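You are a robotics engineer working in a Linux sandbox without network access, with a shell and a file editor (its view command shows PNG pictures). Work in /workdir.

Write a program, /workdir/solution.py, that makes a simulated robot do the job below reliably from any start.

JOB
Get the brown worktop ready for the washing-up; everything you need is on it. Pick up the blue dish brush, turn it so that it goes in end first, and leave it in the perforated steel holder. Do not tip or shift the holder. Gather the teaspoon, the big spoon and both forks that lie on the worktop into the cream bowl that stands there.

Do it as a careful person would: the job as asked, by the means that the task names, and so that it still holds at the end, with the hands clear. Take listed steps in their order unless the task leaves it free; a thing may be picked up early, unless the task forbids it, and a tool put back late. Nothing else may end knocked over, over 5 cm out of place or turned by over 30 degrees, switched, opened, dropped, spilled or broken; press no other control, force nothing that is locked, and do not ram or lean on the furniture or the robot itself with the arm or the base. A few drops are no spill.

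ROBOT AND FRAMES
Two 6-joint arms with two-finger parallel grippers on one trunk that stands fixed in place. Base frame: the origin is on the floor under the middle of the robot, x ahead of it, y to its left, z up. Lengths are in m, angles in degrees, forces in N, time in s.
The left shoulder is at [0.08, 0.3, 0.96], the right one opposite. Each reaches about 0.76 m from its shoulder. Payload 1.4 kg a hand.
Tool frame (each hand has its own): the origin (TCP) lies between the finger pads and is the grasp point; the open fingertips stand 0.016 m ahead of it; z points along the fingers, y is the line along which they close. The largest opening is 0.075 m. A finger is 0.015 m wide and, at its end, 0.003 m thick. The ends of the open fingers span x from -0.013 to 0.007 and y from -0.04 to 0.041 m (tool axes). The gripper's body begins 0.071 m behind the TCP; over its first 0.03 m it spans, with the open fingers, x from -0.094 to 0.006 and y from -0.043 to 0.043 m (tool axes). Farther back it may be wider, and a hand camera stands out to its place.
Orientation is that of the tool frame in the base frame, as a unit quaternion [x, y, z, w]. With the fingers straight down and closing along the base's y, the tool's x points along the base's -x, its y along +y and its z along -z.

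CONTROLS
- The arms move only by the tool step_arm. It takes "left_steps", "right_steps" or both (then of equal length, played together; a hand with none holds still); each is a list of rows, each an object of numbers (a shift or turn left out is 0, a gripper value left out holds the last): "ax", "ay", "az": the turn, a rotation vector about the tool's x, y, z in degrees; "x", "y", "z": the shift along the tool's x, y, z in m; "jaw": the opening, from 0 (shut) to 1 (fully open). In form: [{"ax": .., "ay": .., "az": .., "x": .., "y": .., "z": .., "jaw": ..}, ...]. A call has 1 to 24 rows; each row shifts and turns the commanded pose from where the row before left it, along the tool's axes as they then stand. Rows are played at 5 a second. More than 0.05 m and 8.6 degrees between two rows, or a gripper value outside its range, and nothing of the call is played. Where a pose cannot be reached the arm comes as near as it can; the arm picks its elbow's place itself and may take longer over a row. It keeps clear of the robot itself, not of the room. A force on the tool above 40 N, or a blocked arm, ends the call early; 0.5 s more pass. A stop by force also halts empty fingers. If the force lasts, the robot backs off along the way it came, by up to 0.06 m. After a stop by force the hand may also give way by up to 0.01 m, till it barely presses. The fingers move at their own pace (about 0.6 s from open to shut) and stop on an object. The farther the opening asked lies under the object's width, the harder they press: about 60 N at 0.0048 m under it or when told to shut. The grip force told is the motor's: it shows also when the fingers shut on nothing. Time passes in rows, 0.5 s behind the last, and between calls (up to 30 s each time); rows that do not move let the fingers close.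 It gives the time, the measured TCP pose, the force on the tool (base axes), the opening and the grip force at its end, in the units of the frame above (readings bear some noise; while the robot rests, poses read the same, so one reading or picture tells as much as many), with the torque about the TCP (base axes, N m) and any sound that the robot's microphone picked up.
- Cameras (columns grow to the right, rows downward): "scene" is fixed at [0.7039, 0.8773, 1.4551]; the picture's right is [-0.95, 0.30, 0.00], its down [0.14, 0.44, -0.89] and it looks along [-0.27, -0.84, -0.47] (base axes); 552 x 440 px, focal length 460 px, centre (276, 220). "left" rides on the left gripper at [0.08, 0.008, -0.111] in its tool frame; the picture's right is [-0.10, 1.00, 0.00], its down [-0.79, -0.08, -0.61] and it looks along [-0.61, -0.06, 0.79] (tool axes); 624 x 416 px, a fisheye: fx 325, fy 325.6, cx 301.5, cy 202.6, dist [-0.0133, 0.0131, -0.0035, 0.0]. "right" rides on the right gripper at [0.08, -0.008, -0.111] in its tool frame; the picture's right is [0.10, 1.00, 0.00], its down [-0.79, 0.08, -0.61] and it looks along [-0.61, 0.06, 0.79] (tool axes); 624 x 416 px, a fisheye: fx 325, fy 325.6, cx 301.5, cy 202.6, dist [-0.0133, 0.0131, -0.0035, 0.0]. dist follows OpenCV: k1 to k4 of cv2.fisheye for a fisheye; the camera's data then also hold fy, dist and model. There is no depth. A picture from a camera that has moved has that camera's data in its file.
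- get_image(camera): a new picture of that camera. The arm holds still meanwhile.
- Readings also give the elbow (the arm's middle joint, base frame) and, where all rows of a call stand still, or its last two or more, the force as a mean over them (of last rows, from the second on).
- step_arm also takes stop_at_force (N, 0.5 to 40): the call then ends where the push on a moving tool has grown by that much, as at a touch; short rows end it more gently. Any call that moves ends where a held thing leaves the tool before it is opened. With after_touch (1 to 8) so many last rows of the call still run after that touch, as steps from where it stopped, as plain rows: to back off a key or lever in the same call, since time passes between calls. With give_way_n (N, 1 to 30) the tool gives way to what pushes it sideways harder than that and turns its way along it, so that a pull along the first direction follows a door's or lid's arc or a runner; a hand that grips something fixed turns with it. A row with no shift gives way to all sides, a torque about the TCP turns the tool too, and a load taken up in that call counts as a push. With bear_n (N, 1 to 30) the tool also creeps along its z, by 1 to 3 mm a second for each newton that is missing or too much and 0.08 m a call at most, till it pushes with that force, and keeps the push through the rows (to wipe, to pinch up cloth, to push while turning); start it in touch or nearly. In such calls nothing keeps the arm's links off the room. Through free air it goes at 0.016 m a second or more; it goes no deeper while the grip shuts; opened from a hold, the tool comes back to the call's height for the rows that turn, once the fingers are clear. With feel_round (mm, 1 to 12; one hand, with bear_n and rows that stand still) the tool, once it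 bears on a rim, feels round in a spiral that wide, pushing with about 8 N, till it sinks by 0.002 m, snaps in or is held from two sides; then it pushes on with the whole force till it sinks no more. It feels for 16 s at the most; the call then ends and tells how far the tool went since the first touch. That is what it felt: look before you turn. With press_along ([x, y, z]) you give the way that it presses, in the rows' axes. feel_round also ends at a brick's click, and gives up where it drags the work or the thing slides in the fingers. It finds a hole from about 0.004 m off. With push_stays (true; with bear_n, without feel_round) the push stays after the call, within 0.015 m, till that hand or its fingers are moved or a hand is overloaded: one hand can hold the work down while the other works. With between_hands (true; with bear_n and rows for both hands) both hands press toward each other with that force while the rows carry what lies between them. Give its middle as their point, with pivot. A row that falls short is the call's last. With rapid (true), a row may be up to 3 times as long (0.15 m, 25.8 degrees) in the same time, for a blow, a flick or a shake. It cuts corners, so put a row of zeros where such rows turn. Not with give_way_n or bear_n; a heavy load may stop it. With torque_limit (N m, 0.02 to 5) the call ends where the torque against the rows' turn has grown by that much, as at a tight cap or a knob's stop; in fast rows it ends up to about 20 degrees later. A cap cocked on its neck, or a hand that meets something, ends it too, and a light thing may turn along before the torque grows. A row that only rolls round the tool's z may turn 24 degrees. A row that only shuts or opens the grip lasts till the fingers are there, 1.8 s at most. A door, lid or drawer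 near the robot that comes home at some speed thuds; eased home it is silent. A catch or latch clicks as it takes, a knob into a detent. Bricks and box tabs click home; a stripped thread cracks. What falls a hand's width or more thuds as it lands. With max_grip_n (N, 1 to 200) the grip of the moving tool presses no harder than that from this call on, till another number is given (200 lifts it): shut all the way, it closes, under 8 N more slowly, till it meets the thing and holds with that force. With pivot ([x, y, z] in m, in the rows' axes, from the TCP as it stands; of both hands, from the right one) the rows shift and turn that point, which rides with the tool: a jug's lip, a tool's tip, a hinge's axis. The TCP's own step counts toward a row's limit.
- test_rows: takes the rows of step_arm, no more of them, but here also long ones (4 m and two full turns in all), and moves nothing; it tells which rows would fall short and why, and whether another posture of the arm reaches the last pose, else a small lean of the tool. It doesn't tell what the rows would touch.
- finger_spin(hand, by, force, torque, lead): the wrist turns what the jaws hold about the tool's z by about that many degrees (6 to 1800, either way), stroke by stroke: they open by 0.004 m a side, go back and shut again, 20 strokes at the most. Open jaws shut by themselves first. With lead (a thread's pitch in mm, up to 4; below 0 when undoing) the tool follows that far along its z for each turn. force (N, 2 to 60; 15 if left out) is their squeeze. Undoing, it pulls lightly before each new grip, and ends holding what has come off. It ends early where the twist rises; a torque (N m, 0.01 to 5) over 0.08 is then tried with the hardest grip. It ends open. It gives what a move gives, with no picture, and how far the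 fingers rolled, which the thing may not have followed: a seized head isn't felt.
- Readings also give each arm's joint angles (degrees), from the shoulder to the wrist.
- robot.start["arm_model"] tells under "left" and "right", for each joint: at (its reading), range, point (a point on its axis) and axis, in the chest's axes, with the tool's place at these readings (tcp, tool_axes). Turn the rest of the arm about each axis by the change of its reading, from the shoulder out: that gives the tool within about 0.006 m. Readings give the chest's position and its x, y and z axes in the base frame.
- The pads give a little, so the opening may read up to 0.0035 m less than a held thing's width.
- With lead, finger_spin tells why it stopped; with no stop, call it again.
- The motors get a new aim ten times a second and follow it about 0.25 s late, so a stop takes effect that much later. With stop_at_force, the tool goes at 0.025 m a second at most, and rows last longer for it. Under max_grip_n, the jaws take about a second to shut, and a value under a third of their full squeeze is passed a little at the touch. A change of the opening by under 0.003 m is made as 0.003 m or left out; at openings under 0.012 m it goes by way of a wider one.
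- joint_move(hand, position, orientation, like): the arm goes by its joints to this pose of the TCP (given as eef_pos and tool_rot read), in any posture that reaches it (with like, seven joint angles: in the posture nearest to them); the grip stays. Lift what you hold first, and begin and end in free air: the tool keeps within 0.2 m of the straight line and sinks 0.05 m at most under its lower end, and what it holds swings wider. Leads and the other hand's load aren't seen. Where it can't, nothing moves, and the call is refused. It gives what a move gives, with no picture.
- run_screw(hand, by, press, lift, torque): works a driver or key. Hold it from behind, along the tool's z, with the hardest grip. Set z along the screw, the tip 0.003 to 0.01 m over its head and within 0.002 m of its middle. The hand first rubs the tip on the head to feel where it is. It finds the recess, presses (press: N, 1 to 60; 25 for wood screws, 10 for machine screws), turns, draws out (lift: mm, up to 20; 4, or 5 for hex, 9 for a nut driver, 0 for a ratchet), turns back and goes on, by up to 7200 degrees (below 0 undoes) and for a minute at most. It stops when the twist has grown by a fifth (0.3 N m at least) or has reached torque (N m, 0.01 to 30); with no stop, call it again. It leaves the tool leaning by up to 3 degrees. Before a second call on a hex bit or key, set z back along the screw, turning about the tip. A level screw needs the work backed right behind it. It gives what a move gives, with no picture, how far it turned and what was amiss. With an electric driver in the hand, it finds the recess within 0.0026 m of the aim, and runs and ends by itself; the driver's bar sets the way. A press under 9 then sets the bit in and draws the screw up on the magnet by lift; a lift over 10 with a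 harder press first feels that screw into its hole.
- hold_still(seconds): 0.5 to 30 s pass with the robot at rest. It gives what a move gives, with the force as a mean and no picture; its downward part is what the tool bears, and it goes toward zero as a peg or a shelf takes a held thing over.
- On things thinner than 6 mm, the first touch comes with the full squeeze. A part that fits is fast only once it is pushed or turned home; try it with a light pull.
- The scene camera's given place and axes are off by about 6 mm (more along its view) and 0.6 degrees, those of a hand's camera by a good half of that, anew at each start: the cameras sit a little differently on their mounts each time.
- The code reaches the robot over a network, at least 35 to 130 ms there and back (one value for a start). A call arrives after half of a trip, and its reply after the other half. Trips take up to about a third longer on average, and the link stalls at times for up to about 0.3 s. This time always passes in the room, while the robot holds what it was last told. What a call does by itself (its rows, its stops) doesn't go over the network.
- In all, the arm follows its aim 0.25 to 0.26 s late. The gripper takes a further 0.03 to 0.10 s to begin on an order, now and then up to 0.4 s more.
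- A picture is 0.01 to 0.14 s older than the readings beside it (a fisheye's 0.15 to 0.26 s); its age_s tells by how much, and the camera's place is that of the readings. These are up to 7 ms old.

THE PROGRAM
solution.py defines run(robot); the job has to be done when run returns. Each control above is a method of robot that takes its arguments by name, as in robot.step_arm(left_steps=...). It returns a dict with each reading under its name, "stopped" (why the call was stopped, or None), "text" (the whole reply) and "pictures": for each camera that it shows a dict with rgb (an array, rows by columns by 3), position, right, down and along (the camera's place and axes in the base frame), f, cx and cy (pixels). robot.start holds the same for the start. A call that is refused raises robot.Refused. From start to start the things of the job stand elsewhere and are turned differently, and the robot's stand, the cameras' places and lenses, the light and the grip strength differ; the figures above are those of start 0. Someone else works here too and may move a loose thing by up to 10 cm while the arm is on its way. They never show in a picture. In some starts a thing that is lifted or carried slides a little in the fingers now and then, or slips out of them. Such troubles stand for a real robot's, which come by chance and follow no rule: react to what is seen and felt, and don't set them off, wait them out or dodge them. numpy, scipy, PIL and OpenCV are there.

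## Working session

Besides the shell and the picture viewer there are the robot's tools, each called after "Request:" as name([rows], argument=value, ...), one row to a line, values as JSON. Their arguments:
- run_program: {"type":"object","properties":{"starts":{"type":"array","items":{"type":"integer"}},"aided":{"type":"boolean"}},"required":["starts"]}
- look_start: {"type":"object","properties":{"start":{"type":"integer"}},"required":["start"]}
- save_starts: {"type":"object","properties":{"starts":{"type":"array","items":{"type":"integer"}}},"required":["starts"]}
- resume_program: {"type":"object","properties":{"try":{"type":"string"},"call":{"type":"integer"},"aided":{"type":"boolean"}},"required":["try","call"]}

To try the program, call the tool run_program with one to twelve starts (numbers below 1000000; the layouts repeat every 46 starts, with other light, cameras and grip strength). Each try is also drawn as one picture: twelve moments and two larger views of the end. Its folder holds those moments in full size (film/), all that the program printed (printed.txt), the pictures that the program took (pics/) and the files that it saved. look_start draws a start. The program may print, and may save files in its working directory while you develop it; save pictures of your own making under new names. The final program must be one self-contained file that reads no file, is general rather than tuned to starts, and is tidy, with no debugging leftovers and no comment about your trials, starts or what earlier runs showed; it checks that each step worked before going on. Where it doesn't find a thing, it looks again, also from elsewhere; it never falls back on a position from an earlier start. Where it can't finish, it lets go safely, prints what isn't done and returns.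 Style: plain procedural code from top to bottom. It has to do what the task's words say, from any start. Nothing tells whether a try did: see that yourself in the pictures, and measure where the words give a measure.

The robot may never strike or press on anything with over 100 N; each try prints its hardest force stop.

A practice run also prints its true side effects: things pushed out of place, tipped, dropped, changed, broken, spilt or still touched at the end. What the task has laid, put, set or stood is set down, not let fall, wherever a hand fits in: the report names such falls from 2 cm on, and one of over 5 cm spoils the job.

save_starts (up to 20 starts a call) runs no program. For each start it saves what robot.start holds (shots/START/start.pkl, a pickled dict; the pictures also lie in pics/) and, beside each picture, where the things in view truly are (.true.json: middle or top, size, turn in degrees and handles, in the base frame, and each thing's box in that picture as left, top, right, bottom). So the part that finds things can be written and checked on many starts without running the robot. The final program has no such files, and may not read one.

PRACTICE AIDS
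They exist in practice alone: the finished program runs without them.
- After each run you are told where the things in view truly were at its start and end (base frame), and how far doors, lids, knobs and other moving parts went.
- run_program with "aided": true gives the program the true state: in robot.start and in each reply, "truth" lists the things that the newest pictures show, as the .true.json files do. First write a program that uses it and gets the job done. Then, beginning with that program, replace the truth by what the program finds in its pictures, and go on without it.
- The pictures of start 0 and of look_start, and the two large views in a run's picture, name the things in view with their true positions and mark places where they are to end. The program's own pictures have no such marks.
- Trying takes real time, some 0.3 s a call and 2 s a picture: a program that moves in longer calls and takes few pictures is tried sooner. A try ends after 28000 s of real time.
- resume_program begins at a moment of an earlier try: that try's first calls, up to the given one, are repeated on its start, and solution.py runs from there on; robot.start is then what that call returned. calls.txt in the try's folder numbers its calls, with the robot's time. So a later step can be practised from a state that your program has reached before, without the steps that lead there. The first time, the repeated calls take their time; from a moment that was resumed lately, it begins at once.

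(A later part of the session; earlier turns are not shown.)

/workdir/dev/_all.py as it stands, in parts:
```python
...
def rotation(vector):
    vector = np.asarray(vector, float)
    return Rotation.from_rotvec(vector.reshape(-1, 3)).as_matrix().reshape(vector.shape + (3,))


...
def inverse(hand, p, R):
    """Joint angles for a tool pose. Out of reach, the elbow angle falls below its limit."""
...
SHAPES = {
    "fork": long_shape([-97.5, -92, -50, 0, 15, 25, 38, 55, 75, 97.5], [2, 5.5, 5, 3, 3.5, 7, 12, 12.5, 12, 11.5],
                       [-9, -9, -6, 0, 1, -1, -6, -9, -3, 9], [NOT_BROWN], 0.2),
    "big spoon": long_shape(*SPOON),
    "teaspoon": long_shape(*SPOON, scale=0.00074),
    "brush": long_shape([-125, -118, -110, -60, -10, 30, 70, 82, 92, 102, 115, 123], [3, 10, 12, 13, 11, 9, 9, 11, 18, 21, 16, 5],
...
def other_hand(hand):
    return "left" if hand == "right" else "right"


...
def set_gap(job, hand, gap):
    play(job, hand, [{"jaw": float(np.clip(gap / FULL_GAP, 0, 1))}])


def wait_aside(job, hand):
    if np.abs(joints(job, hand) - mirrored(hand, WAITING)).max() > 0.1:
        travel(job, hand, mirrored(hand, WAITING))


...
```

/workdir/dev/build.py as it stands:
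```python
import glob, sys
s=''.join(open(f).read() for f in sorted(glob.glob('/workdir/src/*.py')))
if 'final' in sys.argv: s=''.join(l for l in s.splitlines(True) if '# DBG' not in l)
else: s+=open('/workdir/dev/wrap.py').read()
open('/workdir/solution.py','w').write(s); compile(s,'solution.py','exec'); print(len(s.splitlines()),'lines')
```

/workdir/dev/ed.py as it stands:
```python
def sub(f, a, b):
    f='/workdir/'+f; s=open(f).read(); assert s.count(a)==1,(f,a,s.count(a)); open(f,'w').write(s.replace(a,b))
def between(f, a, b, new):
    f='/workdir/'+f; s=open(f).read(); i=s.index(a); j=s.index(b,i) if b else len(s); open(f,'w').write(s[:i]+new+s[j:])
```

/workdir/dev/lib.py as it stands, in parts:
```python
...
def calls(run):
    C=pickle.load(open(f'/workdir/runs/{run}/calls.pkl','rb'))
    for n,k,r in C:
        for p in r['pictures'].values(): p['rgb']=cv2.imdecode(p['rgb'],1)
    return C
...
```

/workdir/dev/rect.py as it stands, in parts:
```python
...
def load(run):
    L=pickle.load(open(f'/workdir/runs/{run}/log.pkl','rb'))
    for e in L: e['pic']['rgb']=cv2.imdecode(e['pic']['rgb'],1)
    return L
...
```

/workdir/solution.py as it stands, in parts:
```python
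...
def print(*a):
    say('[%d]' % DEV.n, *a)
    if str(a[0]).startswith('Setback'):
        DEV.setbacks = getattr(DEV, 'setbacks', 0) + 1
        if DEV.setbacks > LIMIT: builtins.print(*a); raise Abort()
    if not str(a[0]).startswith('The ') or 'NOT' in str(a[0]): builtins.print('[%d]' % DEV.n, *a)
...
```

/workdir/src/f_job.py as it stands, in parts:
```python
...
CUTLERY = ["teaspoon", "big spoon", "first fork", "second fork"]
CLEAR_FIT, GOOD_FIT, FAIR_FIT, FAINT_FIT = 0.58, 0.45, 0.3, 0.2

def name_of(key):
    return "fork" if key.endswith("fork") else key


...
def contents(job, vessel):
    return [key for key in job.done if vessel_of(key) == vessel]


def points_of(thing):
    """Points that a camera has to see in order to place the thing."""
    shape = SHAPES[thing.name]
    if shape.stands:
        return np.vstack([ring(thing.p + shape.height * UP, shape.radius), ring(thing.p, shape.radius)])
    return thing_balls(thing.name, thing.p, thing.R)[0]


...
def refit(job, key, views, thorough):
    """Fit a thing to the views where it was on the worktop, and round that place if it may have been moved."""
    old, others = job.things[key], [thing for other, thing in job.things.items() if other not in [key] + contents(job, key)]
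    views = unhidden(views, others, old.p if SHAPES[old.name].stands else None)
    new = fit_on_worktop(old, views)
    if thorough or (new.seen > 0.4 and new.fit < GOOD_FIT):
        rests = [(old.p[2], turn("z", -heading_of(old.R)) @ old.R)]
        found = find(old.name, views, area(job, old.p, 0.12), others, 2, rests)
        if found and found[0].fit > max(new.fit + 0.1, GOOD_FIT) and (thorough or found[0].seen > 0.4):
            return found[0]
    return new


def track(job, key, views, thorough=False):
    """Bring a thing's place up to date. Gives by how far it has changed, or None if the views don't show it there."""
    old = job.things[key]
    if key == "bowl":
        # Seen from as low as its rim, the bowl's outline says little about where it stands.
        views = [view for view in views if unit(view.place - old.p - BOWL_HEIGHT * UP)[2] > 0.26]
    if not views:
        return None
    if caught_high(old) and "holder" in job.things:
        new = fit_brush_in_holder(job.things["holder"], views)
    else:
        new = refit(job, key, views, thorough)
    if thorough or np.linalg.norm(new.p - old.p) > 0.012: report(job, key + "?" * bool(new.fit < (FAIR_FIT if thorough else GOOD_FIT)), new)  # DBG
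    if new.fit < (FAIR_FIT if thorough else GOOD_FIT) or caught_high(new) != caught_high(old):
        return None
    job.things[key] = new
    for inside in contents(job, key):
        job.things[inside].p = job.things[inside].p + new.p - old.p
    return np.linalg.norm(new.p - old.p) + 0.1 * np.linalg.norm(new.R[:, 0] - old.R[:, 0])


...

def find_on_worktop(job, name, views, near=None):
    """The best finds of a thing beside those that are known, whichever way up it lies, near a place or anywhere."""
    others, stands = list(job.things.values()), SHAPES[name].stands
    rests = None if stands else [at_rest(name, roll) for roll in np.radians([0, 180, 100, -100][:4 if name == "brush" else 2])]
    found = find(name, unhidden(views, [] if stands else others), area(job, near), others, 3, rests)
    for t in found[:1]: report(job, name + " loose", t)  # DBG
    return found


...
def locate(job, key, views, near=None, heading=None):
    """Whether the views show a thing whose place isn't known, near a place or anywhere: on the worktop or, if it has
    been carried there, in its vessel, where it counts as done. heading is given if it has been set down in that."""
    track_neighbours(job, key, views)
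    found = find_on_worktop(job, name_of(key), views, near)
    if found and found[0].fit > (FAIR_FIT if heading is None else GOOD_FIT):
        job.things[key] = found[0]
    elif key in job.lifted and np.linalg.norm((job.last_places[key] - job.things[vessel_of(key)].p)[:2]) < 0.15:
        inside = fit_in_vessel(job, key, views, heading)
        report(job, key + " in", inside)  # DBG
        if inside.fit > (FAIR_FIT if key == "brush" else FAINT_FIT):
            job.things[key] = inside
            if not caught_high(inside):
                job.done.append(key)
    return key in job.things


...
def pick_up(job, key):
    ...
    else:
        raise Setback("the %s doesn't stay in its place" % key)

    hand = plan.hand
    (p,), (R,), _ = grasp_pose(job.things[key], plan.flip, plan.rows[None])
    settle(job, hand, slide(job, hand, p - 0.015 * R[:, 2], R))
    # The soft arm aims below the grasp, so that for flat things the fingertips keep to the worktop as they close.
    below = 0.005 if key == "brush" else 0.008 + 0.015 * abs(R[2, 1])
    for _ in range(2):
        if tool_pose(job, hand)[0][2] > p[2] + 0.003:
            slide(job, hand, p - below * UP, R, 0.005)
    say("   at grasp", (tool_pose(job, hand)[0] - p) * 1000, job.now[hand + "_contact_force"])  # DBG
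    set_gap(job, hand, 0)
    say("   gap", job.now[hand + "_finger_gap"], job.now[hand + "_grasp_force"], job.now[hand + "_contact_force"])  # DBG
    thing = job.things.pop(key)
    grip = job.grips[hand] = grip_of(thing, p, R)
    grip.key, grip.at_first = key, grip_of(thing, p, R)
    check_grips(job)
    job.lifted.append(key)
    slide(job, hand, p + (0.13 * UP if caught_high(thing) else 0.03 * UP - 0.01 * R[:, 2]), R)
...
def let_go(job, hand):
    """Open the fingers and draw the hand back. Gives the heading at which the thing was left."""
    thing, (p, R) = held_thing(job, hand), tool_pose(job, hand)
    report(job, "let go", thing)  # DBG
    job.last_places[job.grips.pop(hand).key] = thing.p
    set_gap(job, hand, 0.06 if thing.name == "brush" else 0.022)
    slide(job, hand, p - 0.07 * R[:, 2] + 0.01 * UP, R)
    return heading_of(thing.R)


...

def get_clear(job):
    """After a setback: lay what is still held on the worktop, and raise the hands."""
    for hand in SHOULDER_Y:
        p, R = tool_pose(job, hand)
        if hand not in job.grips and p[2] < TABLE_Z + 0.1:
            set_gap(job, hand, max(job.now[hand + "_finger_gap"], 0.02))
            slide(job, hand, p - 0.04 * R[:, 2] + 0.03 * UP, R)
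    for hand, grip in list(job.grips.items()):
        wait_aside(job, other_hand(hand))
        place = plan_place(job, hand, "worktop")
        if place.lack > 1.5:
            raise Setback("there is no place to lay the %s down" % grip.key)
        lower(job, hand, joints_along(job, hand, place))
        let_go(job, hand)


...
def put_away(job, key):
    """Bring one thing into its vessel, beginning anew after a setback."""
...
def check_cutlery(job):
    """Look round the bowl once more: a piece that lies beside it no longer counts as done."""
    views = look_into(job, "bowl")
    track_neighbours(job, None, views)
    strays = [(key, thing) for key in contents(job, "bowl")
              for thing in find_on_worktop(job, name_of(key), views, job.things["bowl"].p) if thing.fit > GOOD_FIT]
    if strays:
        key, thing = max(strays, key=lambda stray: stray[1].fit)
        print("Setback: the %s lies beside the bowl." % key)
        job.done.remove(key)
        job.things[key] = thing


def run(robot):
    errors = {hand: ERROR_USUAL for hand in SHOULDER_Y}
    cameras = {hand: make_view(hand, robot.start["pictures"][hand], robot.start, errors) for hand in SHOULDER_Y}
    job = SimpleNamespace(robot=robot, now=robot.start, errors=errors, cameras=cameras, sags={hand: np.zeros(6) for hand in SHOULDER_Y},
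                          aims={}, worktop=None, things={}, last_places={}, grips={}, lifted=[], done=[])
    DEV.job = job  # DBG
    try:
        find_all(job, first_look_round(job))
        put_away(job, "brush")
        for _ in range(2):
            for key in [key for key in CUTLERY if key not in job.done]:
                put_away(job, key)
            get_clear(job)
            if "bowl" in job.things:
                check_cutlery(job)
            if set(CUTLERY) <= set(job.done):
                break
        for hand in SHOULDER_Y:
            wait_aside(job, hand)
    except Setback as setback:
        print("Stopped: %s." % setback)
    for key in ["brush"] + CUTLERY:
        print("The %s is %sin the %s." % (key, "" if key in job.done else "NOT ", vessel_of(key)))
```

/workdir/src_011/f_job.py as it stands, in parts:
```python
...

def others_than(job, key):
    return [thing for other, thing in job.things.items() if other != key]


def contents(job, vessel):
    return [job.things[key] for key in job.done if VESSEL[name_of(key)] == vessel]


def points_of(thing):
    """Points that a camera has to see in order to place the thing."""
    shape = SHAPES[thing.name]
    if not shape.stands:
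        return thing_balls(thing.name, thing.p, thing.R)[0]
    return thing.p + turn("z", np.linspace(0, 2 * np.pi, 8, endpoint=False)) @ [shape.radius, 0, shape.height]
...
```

Request:
run_program(starts=[165,169,171,174,175,176,177,178,179,180,182,183])

```text
start 165: the program ran to its end; ended at 467 s after 250 calls; force stops 0; side effects: none; picture: runs/020_start165/film.png
truly, at the start (base frame, m): dish brush middle [0.5, -0.36, 0.868], turned 0.0 degrees; cutlery holder top [0.667, -0.247, 0.852], turned 78.0 degrees; teaspoon middle [0.4, -0.154, 0.855], turned -163.0 degrees; bowl top [0.585, -0.003, 0.863], turned 80.0 degrees; spoon middle [0.471, -0.301, 0.857], turned -179.0 degrees; fork middle [0.5, 0.13, 0.859], turned 0.0 degrees; fork middle [0.505, 0.334, 0.859], turned 106.0 degrees; salt shaker middle [0.64, 0.332, 0.892], turned -90.0 degrees; cutlery drawer middle [0.54, 0.324, 0.564], slid to 0.0 (shut 0.0, open 0.3); bowl middle [0.585, -0.003, 0.879], turned 80.0 degrees; bowl middle [0.468, 0.029, 0.6], turned -90.0 degrees; bowl middle [0.468, 0.011, 0.6], turned -91.0 degrees; sliding worktop middle [0.547, -0.11, 0.837], slid to 0.0 (shut 0.0, open 0.305); bowl rack middle [0.468, 0.035, 0.552], turned -90.0 degrees
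truly, at the end (base frame, m): dish brush middle [0.692, -0.238, 0.954], turned 8.0 degrees; teaspoon middle [0.616, 0.005, 0.893], turned -121.0 degrees; bowl top [0.585, -0.002, 0.863], turned 80.0 degrees; spoon middle [0.623, 0.013, 0.899], turned -152.0 degrees; fork middle [0.561, 0.012, 0.908], turned -57.0 degrees; fork middle [0.607, -0.022, 0.904], turned 137.0 degrees; salt shaker middle [0.64, 0.332, 0.892], turned -90.0 degrees; cutlery holder middle [0.668, -0.247, 0.922], turned 78.0 degrees; sliding worktop middle [0.547, -0.11, 0.837], slid to 0.0 (shut 0.0, open 0.305)
truly, parts that move: cutlery drawer slides from 0 (shut) to 300 (open) mm: 0 at the start, 0 to 0 on the way, 0 at the end; sliding worktop slides from 0 (shut) to 305 (open) mm: 0 at the start, 0 to 0 on the way, 0 at the end; narrow seat headrest slides from 0 (shut) to 60 (open) mm: -0 at the start, -0 to -0 on the way, -0 at the end; passenger headrest slides from 0 (shut) to 60 (open) mm: -0 at the start, -0 to -0 on the way, -0 at the end; plate drawer slides from 0 (shut) to 300 (open) mm: 0 at the start, 0 to 0 on the way, 0 at the end
[250] calls 250 real 724 s cpu 86

start 169: the program ran to its end; ended at 448 s after 254 calls; force stops 0; side effects: none; picture: runs/020_start169/film.png
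truly, at the start (base frame, m): dish brush middle [0.529, -0.46, 0.868], turned 7.0 degrees; cutlery holder top [0.672, -0.269, 0.852], turned 88.0 degrees; teaspoon middle [0.465, -0.244, 0.855], turned -47.0 degrees; bowl top [0.479, -0.053, 0.863], turned 64.0 degrees; spoon middle [0.52, -0.385, 0.857], turned 0.0 degrees; fork middle [0.642, -0.031, 0.859], turned 81.0 degrees; fork middle [0.582, 0.301, 0.859], turned -113.0 degrees; white caddy middle [0.537, 0.285, 0.575], turned -69.0 degrees; salt shaker middle [0.746, 0.34, 0.892], turned -90.0 degrees; bowl middle [0.479, -0.053, 0.879], turned 64.0 degrees; cutlery drawer middle [0.59, 0.224, 0.564], slid to 0.0 (shut 0.0, open 0.3)
truly, at the end (base frame, m): dish brush middle [0.699, -0.264, 0.954], turned -2.0 degrees; cutlery holder top [0.673, -0.269, 0.852], turned 88.0 degrees; teaspoon middle [0.461, -0.045, 0.891], turned -46.0 degrees; bowl top [0.479, -0.053, 0.863], turned 64.0 degrees; spoon middle [0.446, -0.075, 0.898], turned 38.0 degrees; fork middle [0.448, -0.054, 0.906], turned 16.0 degrees; fork middle [0.449, -0.062, 0.904], turned 27.0 degrees; sliding worktop middle [0.597, -0.21, 0.837], slid to 0.0 (shut 0.0, open 0.305); cutlery holder middle [0.673, -0.269, 0.922], turned 88.0 degrees; bowl middle [0.479, -0.053, 0.879], turned 64.0 degrees
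truly, parts that move: cutlery drawer slides from 0 (shut) to 300 (open) mm: 0 at the start, 0 to 0 on the way, 0 at the end; sliding worktop slides from 0 (shut) to 305 (open) mm: 0 at the start, 0 to 0 on the way, 0 at the end; narrow seat headrest slides from 0 (shut) to 60 (open) mm: -0 at the start, -0 to -0 on the way, -0 at the end; passenger headrest slides from 0 (shut) to 60 (open) mm: -0 at the start, -0 to -0 on the way, -0 at the end; plate drawer slides from 0 (shut) to 300 (open) mm: 0 at the start, 0 to 0 on the way, 0 at the end
[254] calls 254 real 726 s cpu 89

start 171: the program ran to its end; ended at 477 s after 268 calls; force stops 0; side effects: none; picture: runs/020_start171/film.png
truly, at the start (base frame, m): dish brush middle [0.565, -0.402, 0.868], turned 3.0 degrees; cutlery holder top [0.717, -0.242, 0.852], turned -170.0 degrees; teaspoon middle [0.497, -0.165, 0.855], turned -147.0 degrees; bowl top [0.478, 0.017, 0.863], turned -107.0 degrees; spoon middle [0.514, -0.282, 0.857], turned 1.0 degrees; fork middle [0.642, 0.105, 0.859], turned 78.0 degrees; fork middle [0.521, 0.337, 0.859], turned -132.0 degrees; salt shaker middle [0.637, 0.44, 0.892], turned -90.0 degrees; bowl middle [0.478, 0.017, 0.879], turned -107.0 degrees; cutlery drawer middle [0.59, 0.324, 0.564], slid to 0.0 (shut 0.0, open 0.3); bowl middle [0.518, 0.029, 0.6], turned -90.0 degrees; bowl middle [0.518, 0.011, 0.6], turned -91.0 degrees
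truly, at the end (base frame, m): dish brush middle [0.727, -0.267, 0.955], turned -56.0 degrees; cutlery holder top [0.717, -0.242, 0.852], turned -170.0 degrees; teaspoon middle [0.486, 0.022, 0.891], turned -155.0 degrees; bowl top [0.478, 0.017, 0.863], turned -107.0 degrees; spoon middle [0.435, 0.015, 0.899], turned -12.0 degrees; fork middle [0.457, 0.002, 0.912], turned 46.0 degrees; fork middle [0.458, -0.006, 0.908], turned 63.0 degrees; salt shaker middle [0.637, 0.44, 0.892], turned -90.0 degrees
truly, parts that move: cutlery drawer slides from 0 (shut) to 300 (open) mm: 0 at the start, 0 to 0 on the way, 0 at the end; sliding worktop slides from 0 (shut) to 305 (open) mm: 0 at the start, 0 to 0 on the way, 0 at the end; narrow seat headrest slides from 0 (shut) to 60 (open) mm: -0 at the start, -0 to -0 on the way, -0 at the end; passenger headrest slides from 0 (shut) to 60 (open) mm: -0 at the start, -0 to -0 on the way, -0 at the end; plate drawer slides from 0 (shut) to 300 (open) mm: 0 at the start, 0 to 0 on the way, 0 at the end
[217] Setback: the second fork isn't in the fingers.
[268] calls 268 real 767 s cpu 93

start 174: the program ran to its end; ended at 433 s after 239 calls; force stops 0; side effects: none; picture: runs/020_start174/film.png
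truly, at the start (base frame, m): dish brush middle [0.506, -0.435, 0.868], turned 165.0 degrees; cutlery holder top [0.671, -0.22, 0.852], turned -21.0 degrees; teaspoon middle [0.417, -0.236, 0.855], turned -134.0 degrees; bowl top [0.479, -0.07, 0.863], turned -91.0 degrees; spoon middle [0.47, -0.335, 0.857], turned 0.0 degrees; fork middle [0.536, 0.08, 0.859], turned -170.0 degrees; fork middle [0.413, 0.264, 0.859], turned 14.0 degrees; salt shaker middle [0.64, 0.29, 0.892], turned -90.0 degrees; cutlery drawer middle [0.54, 0.274, 0.564], slid to 0.0 (shut 0.0, open 0.3); bowl middle [0.479, -0.07, 0.879], turned -91.0 degrees; bowl middle [0.468, -0.021, 0.6], turned -90.0 degrees
truly, at the end (base frame, m): dish brush middle [0.663, -0.247, 0.955], turned -90.0 degrees; teaspoon middle [0.469, -0.052, 0.891], turned -87.0 degrees; bowl top [0.479, -0.07, 0.863], turned -91.0 degrees; spoon middle [0.439, -0.074, 0.899], turned 7.0 degrees; fork middle [0.491, -0.086, 0.911], turned 139.0 degrees; fork middle [0.509, -0.061, 0.906], turned -144.0 degrees; salt shaker middle [0.64, 0.29, 0.892], turned -90.0 degrees; sliding worktop middle [0.547, -0.161, 0.837], slid to 0.0001 (shut 0.0, open 0.305); bowl middle [0.479, -0.07, 0.879], turned -91.0 degrees
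truly, parts that move: cutlery drawer slides from 0 (shut) to 300 (open) mm: 0 at the start, 0 to 0 on the way, 0 at the end; sliding worktop slides from 0 (shut) to 305 (open) mm: 0 at the start, 0 to 0.1 on the way, 0.1 at the end; narrow seat headrest slides from 0 (shut) to 60 (open) mm: -0 at the start, -0 to -0 on the way, -0 at the end; passenger headrest slides from 0 (shut) to 60 (open) mm: -0 at the start, -0 to -0 on the way, -0 at the end
[239] calls 239 real 716 s cpu 86

start 175: the program ran to its end; ended at 451 s after 248 calls; force stops 0; side effects: none; picture: runs/020_start175/film.png
truly, at the start (base frame, m): dish brush middle [0.5, -0.377, 0.868], turned 2.0 degrees; cutlery holder top [0.62, -0.19, 0.852], turned -90.0 degrees; teaspoon middle [0.444, -0.199, 0.855], turned -32.0 degrees; bowl top [0.565, -0.021, 0.863], turned -1.0 degrees; spoon middle [0.531, -0.286, 0.857], turned 0.0 degrees; fork middle [0.55, 0.13, 0.859], turned 0.0 degrees; fork middle [0.616, 0.298, 0.859], turned -131.0 degrees; bowl middle [0.565, -0.021, 0.879], turned -1.0 degrees; cutlery drawer middle [0.59, 0.324, 0.564], slid to 0.0 (shut 0.0, open 0.3); salt shaker middle [0.759, 0.44, 0.892], turned -90.0 degrees; bowl middle [0.518, 0.029, 0.6], turned -90.0 degrees; bowl middle [0.518, 0.011, 0.6], turned -91.0 degrees
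truly, at the end (base frame, m): dish brush middle [0.646, -0.18, 0.955], turned 5.0 degrees; teaspoon middle [0.549, -0.009, 0.891], turned -66.0 degrees; spoon middle [0.537, -0.049, 0.899], turned 45.0 degrees; fork middle [0.536, -0.028, 0.905], turned -5.0 degrees; fork middle [0.582, -0.027, 0.911], turned 160.0 degrees; cutlery holder middle [0.62, -0.19, 0.922], turned -90.0 degrees
truly, parts that move: cutlery drawer slides from 0 (shut) to 300 (open) mm: 0 at the start, 0 to 0 on the way, 0 at the end; sliding worktop slides from 0 (shut) to 305 (open) mm: 0 at the start, 0 to 0 on the way, 0 at the end; narrow seat headrest slides from 0 (shut) to 60 (open) mm: -0 at the start, -0 to -0 on the way, -0 at the end; passenger headrest slides from 0 (shut) to 60 (open) mm: -0 at the start, -0 to -0 on the way, -0 at the end; plate drawer slides from 0 (shut) to 300 (open) mm: 0 at the start, 0 to 0 on the way, 0 at the end
[248] calls 248 real 713 s cpu 85

start 176: the program ran to its end; ended at 415 s after 236 calls; force stops 0; side effects: none; picture: runs/020_start176/film.png
truly, at the start (base frame, m): dish brush middle [0.448, -0.317, 0.868], turned -11.0 degrees; cutlery holder top [0.681, -0.127, 0.852], turned 169.0 degrees; teaspoon middle [0.411, -0.174, 0.855], turned -176.0 degrees; bowl top [0.502, 0.034, 0.863], turned 89.0 degrees; spoon middle [0.47, -0.235, 0.857], turned 0.0 degrees; fork middle [0.465, 0.175, 0.859], turned -13.0 degrees; fork middle [0.433, 0.437, 0.859], turned -16.0 degrees; bowl middle [0.502, 0.034, 0.879], turned 89.0 degrees; salt shaker middle [0.64, 0.551, 0.892], turned -90.0 degrees; cutlery drawer middle [0.54, 0.374, 0.564], slid to 0.0 (shut 0.0, open 0.3); bowl middle [0.468, 0.079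, 0.6], turned -90.0 degrees; bowl middle [0.468, 0.061, 0.6], turned -91.0 degrees; sliding worktop middle [0.547, -0.06, 0.837], slid to 0.0 (shut 0.0, open 0.305); bowl rack middle [0.468, 0.085, 0.552], turned -90.0 degrees
truly, at the end (base frame, m): dish brush middle [0.7, -0.108, 0.955], turned 25.0 degrees; teaspoon middle [0.5, 0.013, 0.891], turned 116.0 degrees; bowl top [0.502, 0.034, 0.863], turned 89.0 degrees; spoon middle [0.459, 0.038, 0.899], turned -3.0 degrees; fork middle [0.472, 0.028, 0.903], turned 10.0 degrees; fork middle [0.475, 0.043, 0.905], turned -14.0 degrees
truly, parts that move: cutlery drawer slides from 0 (shut) to 300 (open) mm: 0 at the start, 0 to 0 on the way, 0 at the end; sliding worktop slides from 0 (shut) to 305 (open) mm: 0 at the start, 0 to 0 on the way, 0 at the end; passenger headrest slides from 0 (shut) to 60 (open) mm: -0 at the start, -0 to -0 on the way, -0 at the end; narrow seat headrest slides from 0 (shut) to 60 (open) mm: -0 at the start, -0 to -0 on the way, -0 at the end; plate drawer slides from 0 (shut) to 300 (open) mm: 0 at the start, 0 to 0 on the way, 0 at the end
[236] calls 236 real 670 s cpu 86

start 177: the program ran to its end; ended at 463 s after 262 calls; force stops 0; side effects: none; picture: runs/020_start177/film.png
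truly, at the start (base frame, m): dish brush middle [0.472, -0.352, 0.868], turned 4.0 degrees; cutlery holder top [0.691, -0.229, 0.852], turned 17.0 degrees; teaspoon middle [0.39, -0.171, 0.855], turned -20.0 degrees; bowl top [0.442, 0.016, 0.863], turned 0.0 degrees; spoon middle [0.476, -0.264, 0.857], turned 12.0 degrees; fork middle [0.58, 0.048, 0.859], turned -85.0 degrees; fork middle [0.522, 0.293, 0.859], turned 70.0 degrees; salt shaker middle [0.572, 0.44, 0.892], turned -90.0 degrees; bowl middle [0.442, 0.016, 0.879], turned 0.0 degrees; cutlery drawer middle [0.54, 0.324, 0.564], slid to 0.0 (shut 0.0, open 0.3); bowl middle [0.468, 0.029, 0.6], turned -90.0 degrees; bowl middle [0.468, 0.011, 0.6], turned -91.0 degrees; sliding worktop middle [0.547, -0.11, 0.837], slid to 0.0 (shut 0.0, open 0.305)
truly, at the end (base frame, m): dish brush middle [0.707, -0.205, 0.955], turned 33.0 degrees; cutlery holder top [0.691, -0.229, 0.852], turned 17.0 degrees; teaspoon middle [0.439, -0.001, 0.892], turned 120.0 degrees; bowl top [0.443, 0.016, 0.863], turned 0.0 degrees; spoon middle [0.407, -0.002, 0.899], turned 39.0 degrees; fork middle [0.415, 0.02, 0.905], turned -7.0 degrees; fork middle [0.414, 0.028, 0.904], turned -18.0 degrees; salt shaker middle [0.572, 0.44, 0.892], turned -90.0 degrees
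truly, parts that move: cutlery drawer slides from 0 (shut) to 300 (open) mm: 0 at the start, 0 to 0 on the way, 0 at the end; sliding worktop slides from 0 (shut) to 305 (open) mm: 0 at the start, 0 to 0.1 on the way, 0.1 at the end; narrow seat headrest slides from 0 (shut) to 60 (open) mm: -0 at the start, -0 to -0 on the way, -0 at the end; passenger headrest slides from 0 (shut) to 60 (open) mm: -0 at the start, -0 to -0 on the way, -0 at the end; plate drawer slides from 0 (shut) to 300 (open) mm: 0 at the start, 0 to 0 on the way, 0 at the end
[177] Setback: the first fork isn't in the fingers.
[262] calls 262 real 756 s cpu 93

start 178: the program ran to its end; ended at 447 s after 252 calls; force stops 0; side effects: none; picture: runs/020_start178/film.png
truly, at the start (base frame, m): dish brush middle [0.576, -0.395, 0.868], turned -2.0 degrees; cutlery holder top [0.62, -0.19, 0.852], turned -90.0 degrees; teaspoon middle [0.444, -0.161, 0.855], turned -25.0 degrees; bowl top [0.537, 0.003, 0.863], turned -98.0 degrees; spoon middle [0.501, -0.31, 0.857], turned -172.0 degrees; fork middle [0.599, 0.163, 0.859], turned 6.0 degrees; fork middle [0.516, 0.374, 0.859], turned -2.0 degrees; salt shaker middle [0.69, 0.393, 0.892], turned -90.0 degrees; bowl middle [0.537, 0.003, 0.879], turned -98.0 degrees; cutlery drawer middle [0.59, 0.324, 0.564], slid to 0.0 (shut 0.0, open 0.3); bowl middle [0.518, 0.029, 0.6], turned -90.0 degrees; bowl middle [0.518, 0.011, 0.6], turned -91.0 degrees
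truly, at the end (base frame, m): dish brush middle [0.645, -0.18, 0.955], turned 8.0 degrees; teaspoon middle [0.533, 0.024, 0.891], turned -55.0 degrees; bowl top [0.537, 0.003, 0.863], turned -97.0 degrees; spoon middle [0.566, 0.03, 0.899], turned -143.0 degrees; fork middle [0.51, -0.016, 0.905], turned 13.0 degrees; fork middle [0.55, 0.024, 0.911], turned -100.0 degrees; cutlery holder middle [0.619, -0.19, 0.922], turned -90.0 degrees
truly, parts that move: cutlery drawer slides from 0 (shut) to 300 (open) mm: 0 at the start, 0 to 0 on the way, 0 at the end; sliding worktop slides from 0 (shut) to 305 (open) mm: 0 at the start, 0 to 0 on the way, 0 at the end; narrow seat headrest slides from 0 (shut) to 60 (open) mm: -0 at the start, -0 to -0 on the way, -0 at the end; passenger headrest slides from 0 (shut) to 60 (open) mm: -0 at the start, -0 to -0 on the way, -0 at the end; plate drawer slides from 0 (shut) to 300 (open) mm: 0 at the start, 0 to 0 on the way, 0 at the end
[252] calls 252 real 737 s cpu 91

start 179: the program ran to its end; ended at 418 s after 242 calls; force stops 0; side effects: none; picture: runs/020_start179/film.png
truly, at the start (base frame, m): dish brush middle [0.508, -0.393, 0.868], turned -1.0 degrees; cutlery holder top [0.711, -0.235, 0.852], turned -20.0 degrees; teaspoon middle [0.489, -0.153, 0.855], turned -176.0 degrees; bowl top [0.457, -0.006, 0.863], turned 175.0 degrees; spoon middle [0.52, -0.285, 0.857], turned 0.0 degrees; fork middle [0.526, 0.129, 0.859], turned -8.0 degrees; fork middle [0.504, 0.427, 0.859], turned -101.0 degrees; bowl middle [0.457, -0.006, 0.879], turned 175.0 degrees; salt shaker middle [0.69, 0.485, 0.892], turned -90.0 degrees; cutlery drawer middle [0.59, 0.324, 0.564], slid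 to 0.0 (shut 0.0, open 0.3); bowl middle [0.518, 0.029, 0.6], turned -90.0 degrees; bowl middle [0.518, 0.011, 0.6], turned -91.0 degrees
truly, at the end (base frame, m): dish brush middle [0.73, -0.251, 0.954], turned -43.0 degrees; cutlery holder top [0.71, -0.235, 0.852], turned -20.0 degrees; teaspoon middle [0.47, -0.019, 0.891], turned 161.0 degrees; spoon middle [0.479, -0.04, 0.899], turned 112.0 degrees; fork middle [0.447, 0.024, 0.906], turned -91.0 degrees; fork middle [0.441, -0.028, 0.907], turned 44.0 degrees
truly, parts that move: cutlery drawer slides from 0 (shut) to 300 (open) mm: 0 at the start, 0 to 0 on the way, 0 at the end; sliding worktop slides from 0 (shut) to 305 (open) mm: 0 at the start, 0 to 0 on the way, 0 at the end; narrow seat headrest slides from 0 (shut) to 60 (open) mm: -0 at the start, -0 to -0 on the way, -0 at the end; passenger headrest slides from 0 (shut) to 60 (open) mm: -0 at the start, -0 to -0 on the way, -0 at the end; plate drawer slides from 0 (shut) to 300 (open) mm: 0 at the start, 0 to 0 on the way, 0 at the end; cool box lid turns from 0 (shut) to 93 (open) degrees: -0 at the start, -0 to -0 on the way, -0 at the end
[90] Setback: a move of the right hand was cut short (out of reach).
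[242] calls 242 real 706 s cpu 85

start 180: the program ran to its end; ended at 409 s after 234 calls; force stops 0; side effects: none; picture: runs/020_start180/film.png
truly, at the start (base frame, m): dish brush middle [0.466, -0.351, 0.868], turned 3.0 degrees; cutlery holder top [0.682, -0.11, 0.852], turned 103.0 degrees; teaspoon middle [0.389, -0.119, 0.855], turned -20.0 degrees; spoon middle [0.423, -0.24, 0.857], turned 1.0 degrees; fork middle [0.61, 0.218, 0.859], turned -171.0 degrees; fork middle [0.568, 0.379, 0.859], turned -136.0 degrees; bowl middle [0.444, 0.079, 0.879], turned -177.0 degrees; salt shaker middle [0.603, 0.49, 0.892], turned -90.0 degrees; cutlery drawer middle [0.54, 0.374, 0.564], slid to 0.0 (shut 0.0, open 0.3); bowl middle [0.468, 0.079, 0.6], turned -90.0 degrees; bowl middle [0.468, 0.061, 0.6], turned -91.0 degrees; sliding worktop middle [0.547, -0.06, 0.837], slid to 0.0 (shut 0.0, open 0.305); bowl rack middle [0.468, 0.085, 0.552], turned -90.0 degrees
truly, at the end (base frame, m): dish brush middle [0.7, -0.088, 0.955], turned 28.0 degrees; teaspoon middle [0.424, 0.087, 0.891], turned -51.0 degrees; bowl top [0.444, 0.079, 0.863], turned -177.0 degrees; spoon middle [0.408, 0.057, 0.899], turned 37.0 degrees; fork middle [0.43, 0.062, 0.914], turned 98.0 degrees; fork middle [0.465, 0.071, 0.913], turned 164.0 degrees; salt shaker middle [0.603, 0.49, 0.892], turned -90.0 degrees; bowl middle [0.444, 0.079, 0.879], turned -177.0 degrees
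truly, parts that move: cutlery drawer slides from 0 (shut) to 300 (open) mm: 0 at the start, 0 to 0 on the way, 0 at the end; sliding worktop slides from 0 (shut) to 305 (open) mm: 0 at the start, 0 to 0 on the way, 0 at the end; passenger headrest slides from 0 (shut) to 60 (open) mm: -0 at the start, -0 to -0 on the way, -0 at the end; narrow seat headrest slides from 0 (shut) to 60 (open) mm: -0 at the start, -0 to -0 on the way, -0 at the end; plate drawer slides from 0 (shut) to 300 (open) mm: 0 at the start, 0 to 0 on the way, 0 at the end
[234] calls 234 real 692 s cpu 86

start 182: the program ran to its end; ended at 483 s after 262 calls; force stops 0; side effects: none; picture: runs/020_start182/film.png
truly, at the start (base frame, m): dish brush middle [0.468, -0.481, 0.868], turned -15.0 degrees; cutlery holder top [0.668, -0.265, 0.852], turned 68.0 degrees; teaspoon middle [0.406, -0.274, 0.855], turned 57.0 degrees; bowl top [0.46, -0.1, 0.863], turned -90.0 degrees; spoon middle [0.47, -0.385, 0.857], turned 0.0 degrees; fork middle [0.516, 0.064, 0.859], turned -11.0 degrees; fork middle [0.468, 0.283, 0.859], turned -77.0 degrees; salt shaker middle [0.567, 0.34, 0.892], turned -90.0 degrees; cutlery drawer middle [0.54, 0.224, 0.564], slid to 0.0 (shut 0.0, open 0.3); bowl middle [0.46, -0.1, 0.879], turned -90.0 degrees
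truly, at the end (base frame, m): dish brush middle [0.693, -0.255, 0.954], turned 3.0 degrees; teaspoon middle [0.443, -0.1, 0.891], turned -16.0 degrees; bowl top [0.46, -0.1, 0.863], turned -90.0 degrees; spoon middle [0.434, -0.129, 0.899], turned 60.0 degrees; fork middle [0.452, -0.071, 0.905], turned -61.0 degrees; fork middle [0.439, -0.084, 0.907], turned -50.0 degrees; salt shaker middle [0.567, 0.34, 0.892], turned -90.0 degrees; bowl middle [0.46, -0.1, 0.879], turned -90.0 degrees; sliding worktop middle [0.547, -0.211, 0.837], slid to 0.0001 (shut 0.0, open 0.305); cutlery holder middle [0.668, -0.265, 0.922], turned 68.0 degrees
truly, parts that move: cutlery drawer slides from 0 (shut) to 300 (open) mm: 0 at the start, 0 to 0 on the way, 0 at the end; sliding worktop slides from 0 (shut) to 305 (open) mm: 0 at the start, 0 to 0.1 on the way, 0.1 at the end; narrow seat headrest slides from 0 (shut) to 60 (open) mm: -0 at the start, -0 to -0 on the way, -0 at the end; passenger headrest slides from 0 (shut) to 60 (open) mm: -0 at the start, -0 to -0 on the way, -0 at the end; plate drawer slides from 0 (shut) to 300 (open) mm: 0 at the start, 0 to 0 on the way, 0 at the end
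[117] Setback: the teaspoon isn't in the fingers.
[262] calls 262 real 770 s cpu 91

start 183: the program ran to its end; ended at 433 s after 243 calls; force stops 0; side effects: none; picture: runs/020_start183/film.png
truly, at the start (base frame, m): dish brush middle [0.55, -0.28, 0.868], turned -6.0 degrees; cutlery holder top [0.732, -0.113, 0.852], turned -47.0 degrees; teaspoon middle [0.509, -0.092, 0.855], turned -38.0 degrees; bowl top [0.483, 0.105, 0.863], turned -19.0 degrees; spoon middle [0.52, -0.185, 0.857], turned 0.0 degrees; fork middle [0.584, 0.259, 0.859], turned -178.0 degrees; fork middle [0.603, 0.36, 0.859], turned 155.0 degrees; bowl middle [0.483, 0.105, 0.879], turned -19.0 degrees; salt shaker middle [0.65, 0.54, 0.892], turned -90.0 degrees; sliding worktop middle [0.597, -0.01, 0.837], slid to 0.0 (shut 0.0, open 0.305); cutlery holder middle [0.732, -0.113, 0.922], turned -47.0 degrees; cutlery drawer middle [0.59, 0.424, 0.564], slid to 0.0 (shut 0.0, open 0.3); bowl rack middle [0.518, 0.135, 0.552], turned -90.0 degrees; breakfast board middle [0.56, -0.02, 0.571], turned -90.0 degrees
truly, at the end (base frame, m): dish brush middle [0.735, -0.083, 0.956], turned 58.0 degrees; teaspoon middle [0.463, 0.106, 0.891], turned -32.0 degrees; bowl top [0.483, 0.105, 0.863], turned -19.0 degrees; spoon middle [0.457, 0.075, 0.898], turned 49.0 degrees; fork middle [0.482, 0.09, 0.915], turned 84.0 degrees; fork middle [0.504, 0.099, 0.912], turned 179.0 degrees; bowl middle [0.483, 0.105, 0.879], turned -19.0 degrees; salt shaker middle [0.65, 0.54, 0.892], turned -90.0 degrees
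truly, parts that move: sliding worktop slides from 0 (shut) to 305 (open) mm: 0 at the start, 0 to 0 on the way, 0 at the end; cutlery drawer slides from 0 (shut) to 300 (open) mm: 0 at the start, 0 to 0 on the way, 0 at the end; narrow seat headrest slides from 0 (shut) to 60 (open) mm: -0 at the start, -0 to -0 on the way, -0 at the end; passenger headrest slides from 0 (shut) to 60 (open) mm: -0 at the start, -0 to -0 on the way, -0 at the end; plate drawer slides from 0 (shut) to 300 (open) mm: 0 at the start, 0 to 0 on the way, 0 at the end
[243] calls 243 real 719 s cpu 84
```

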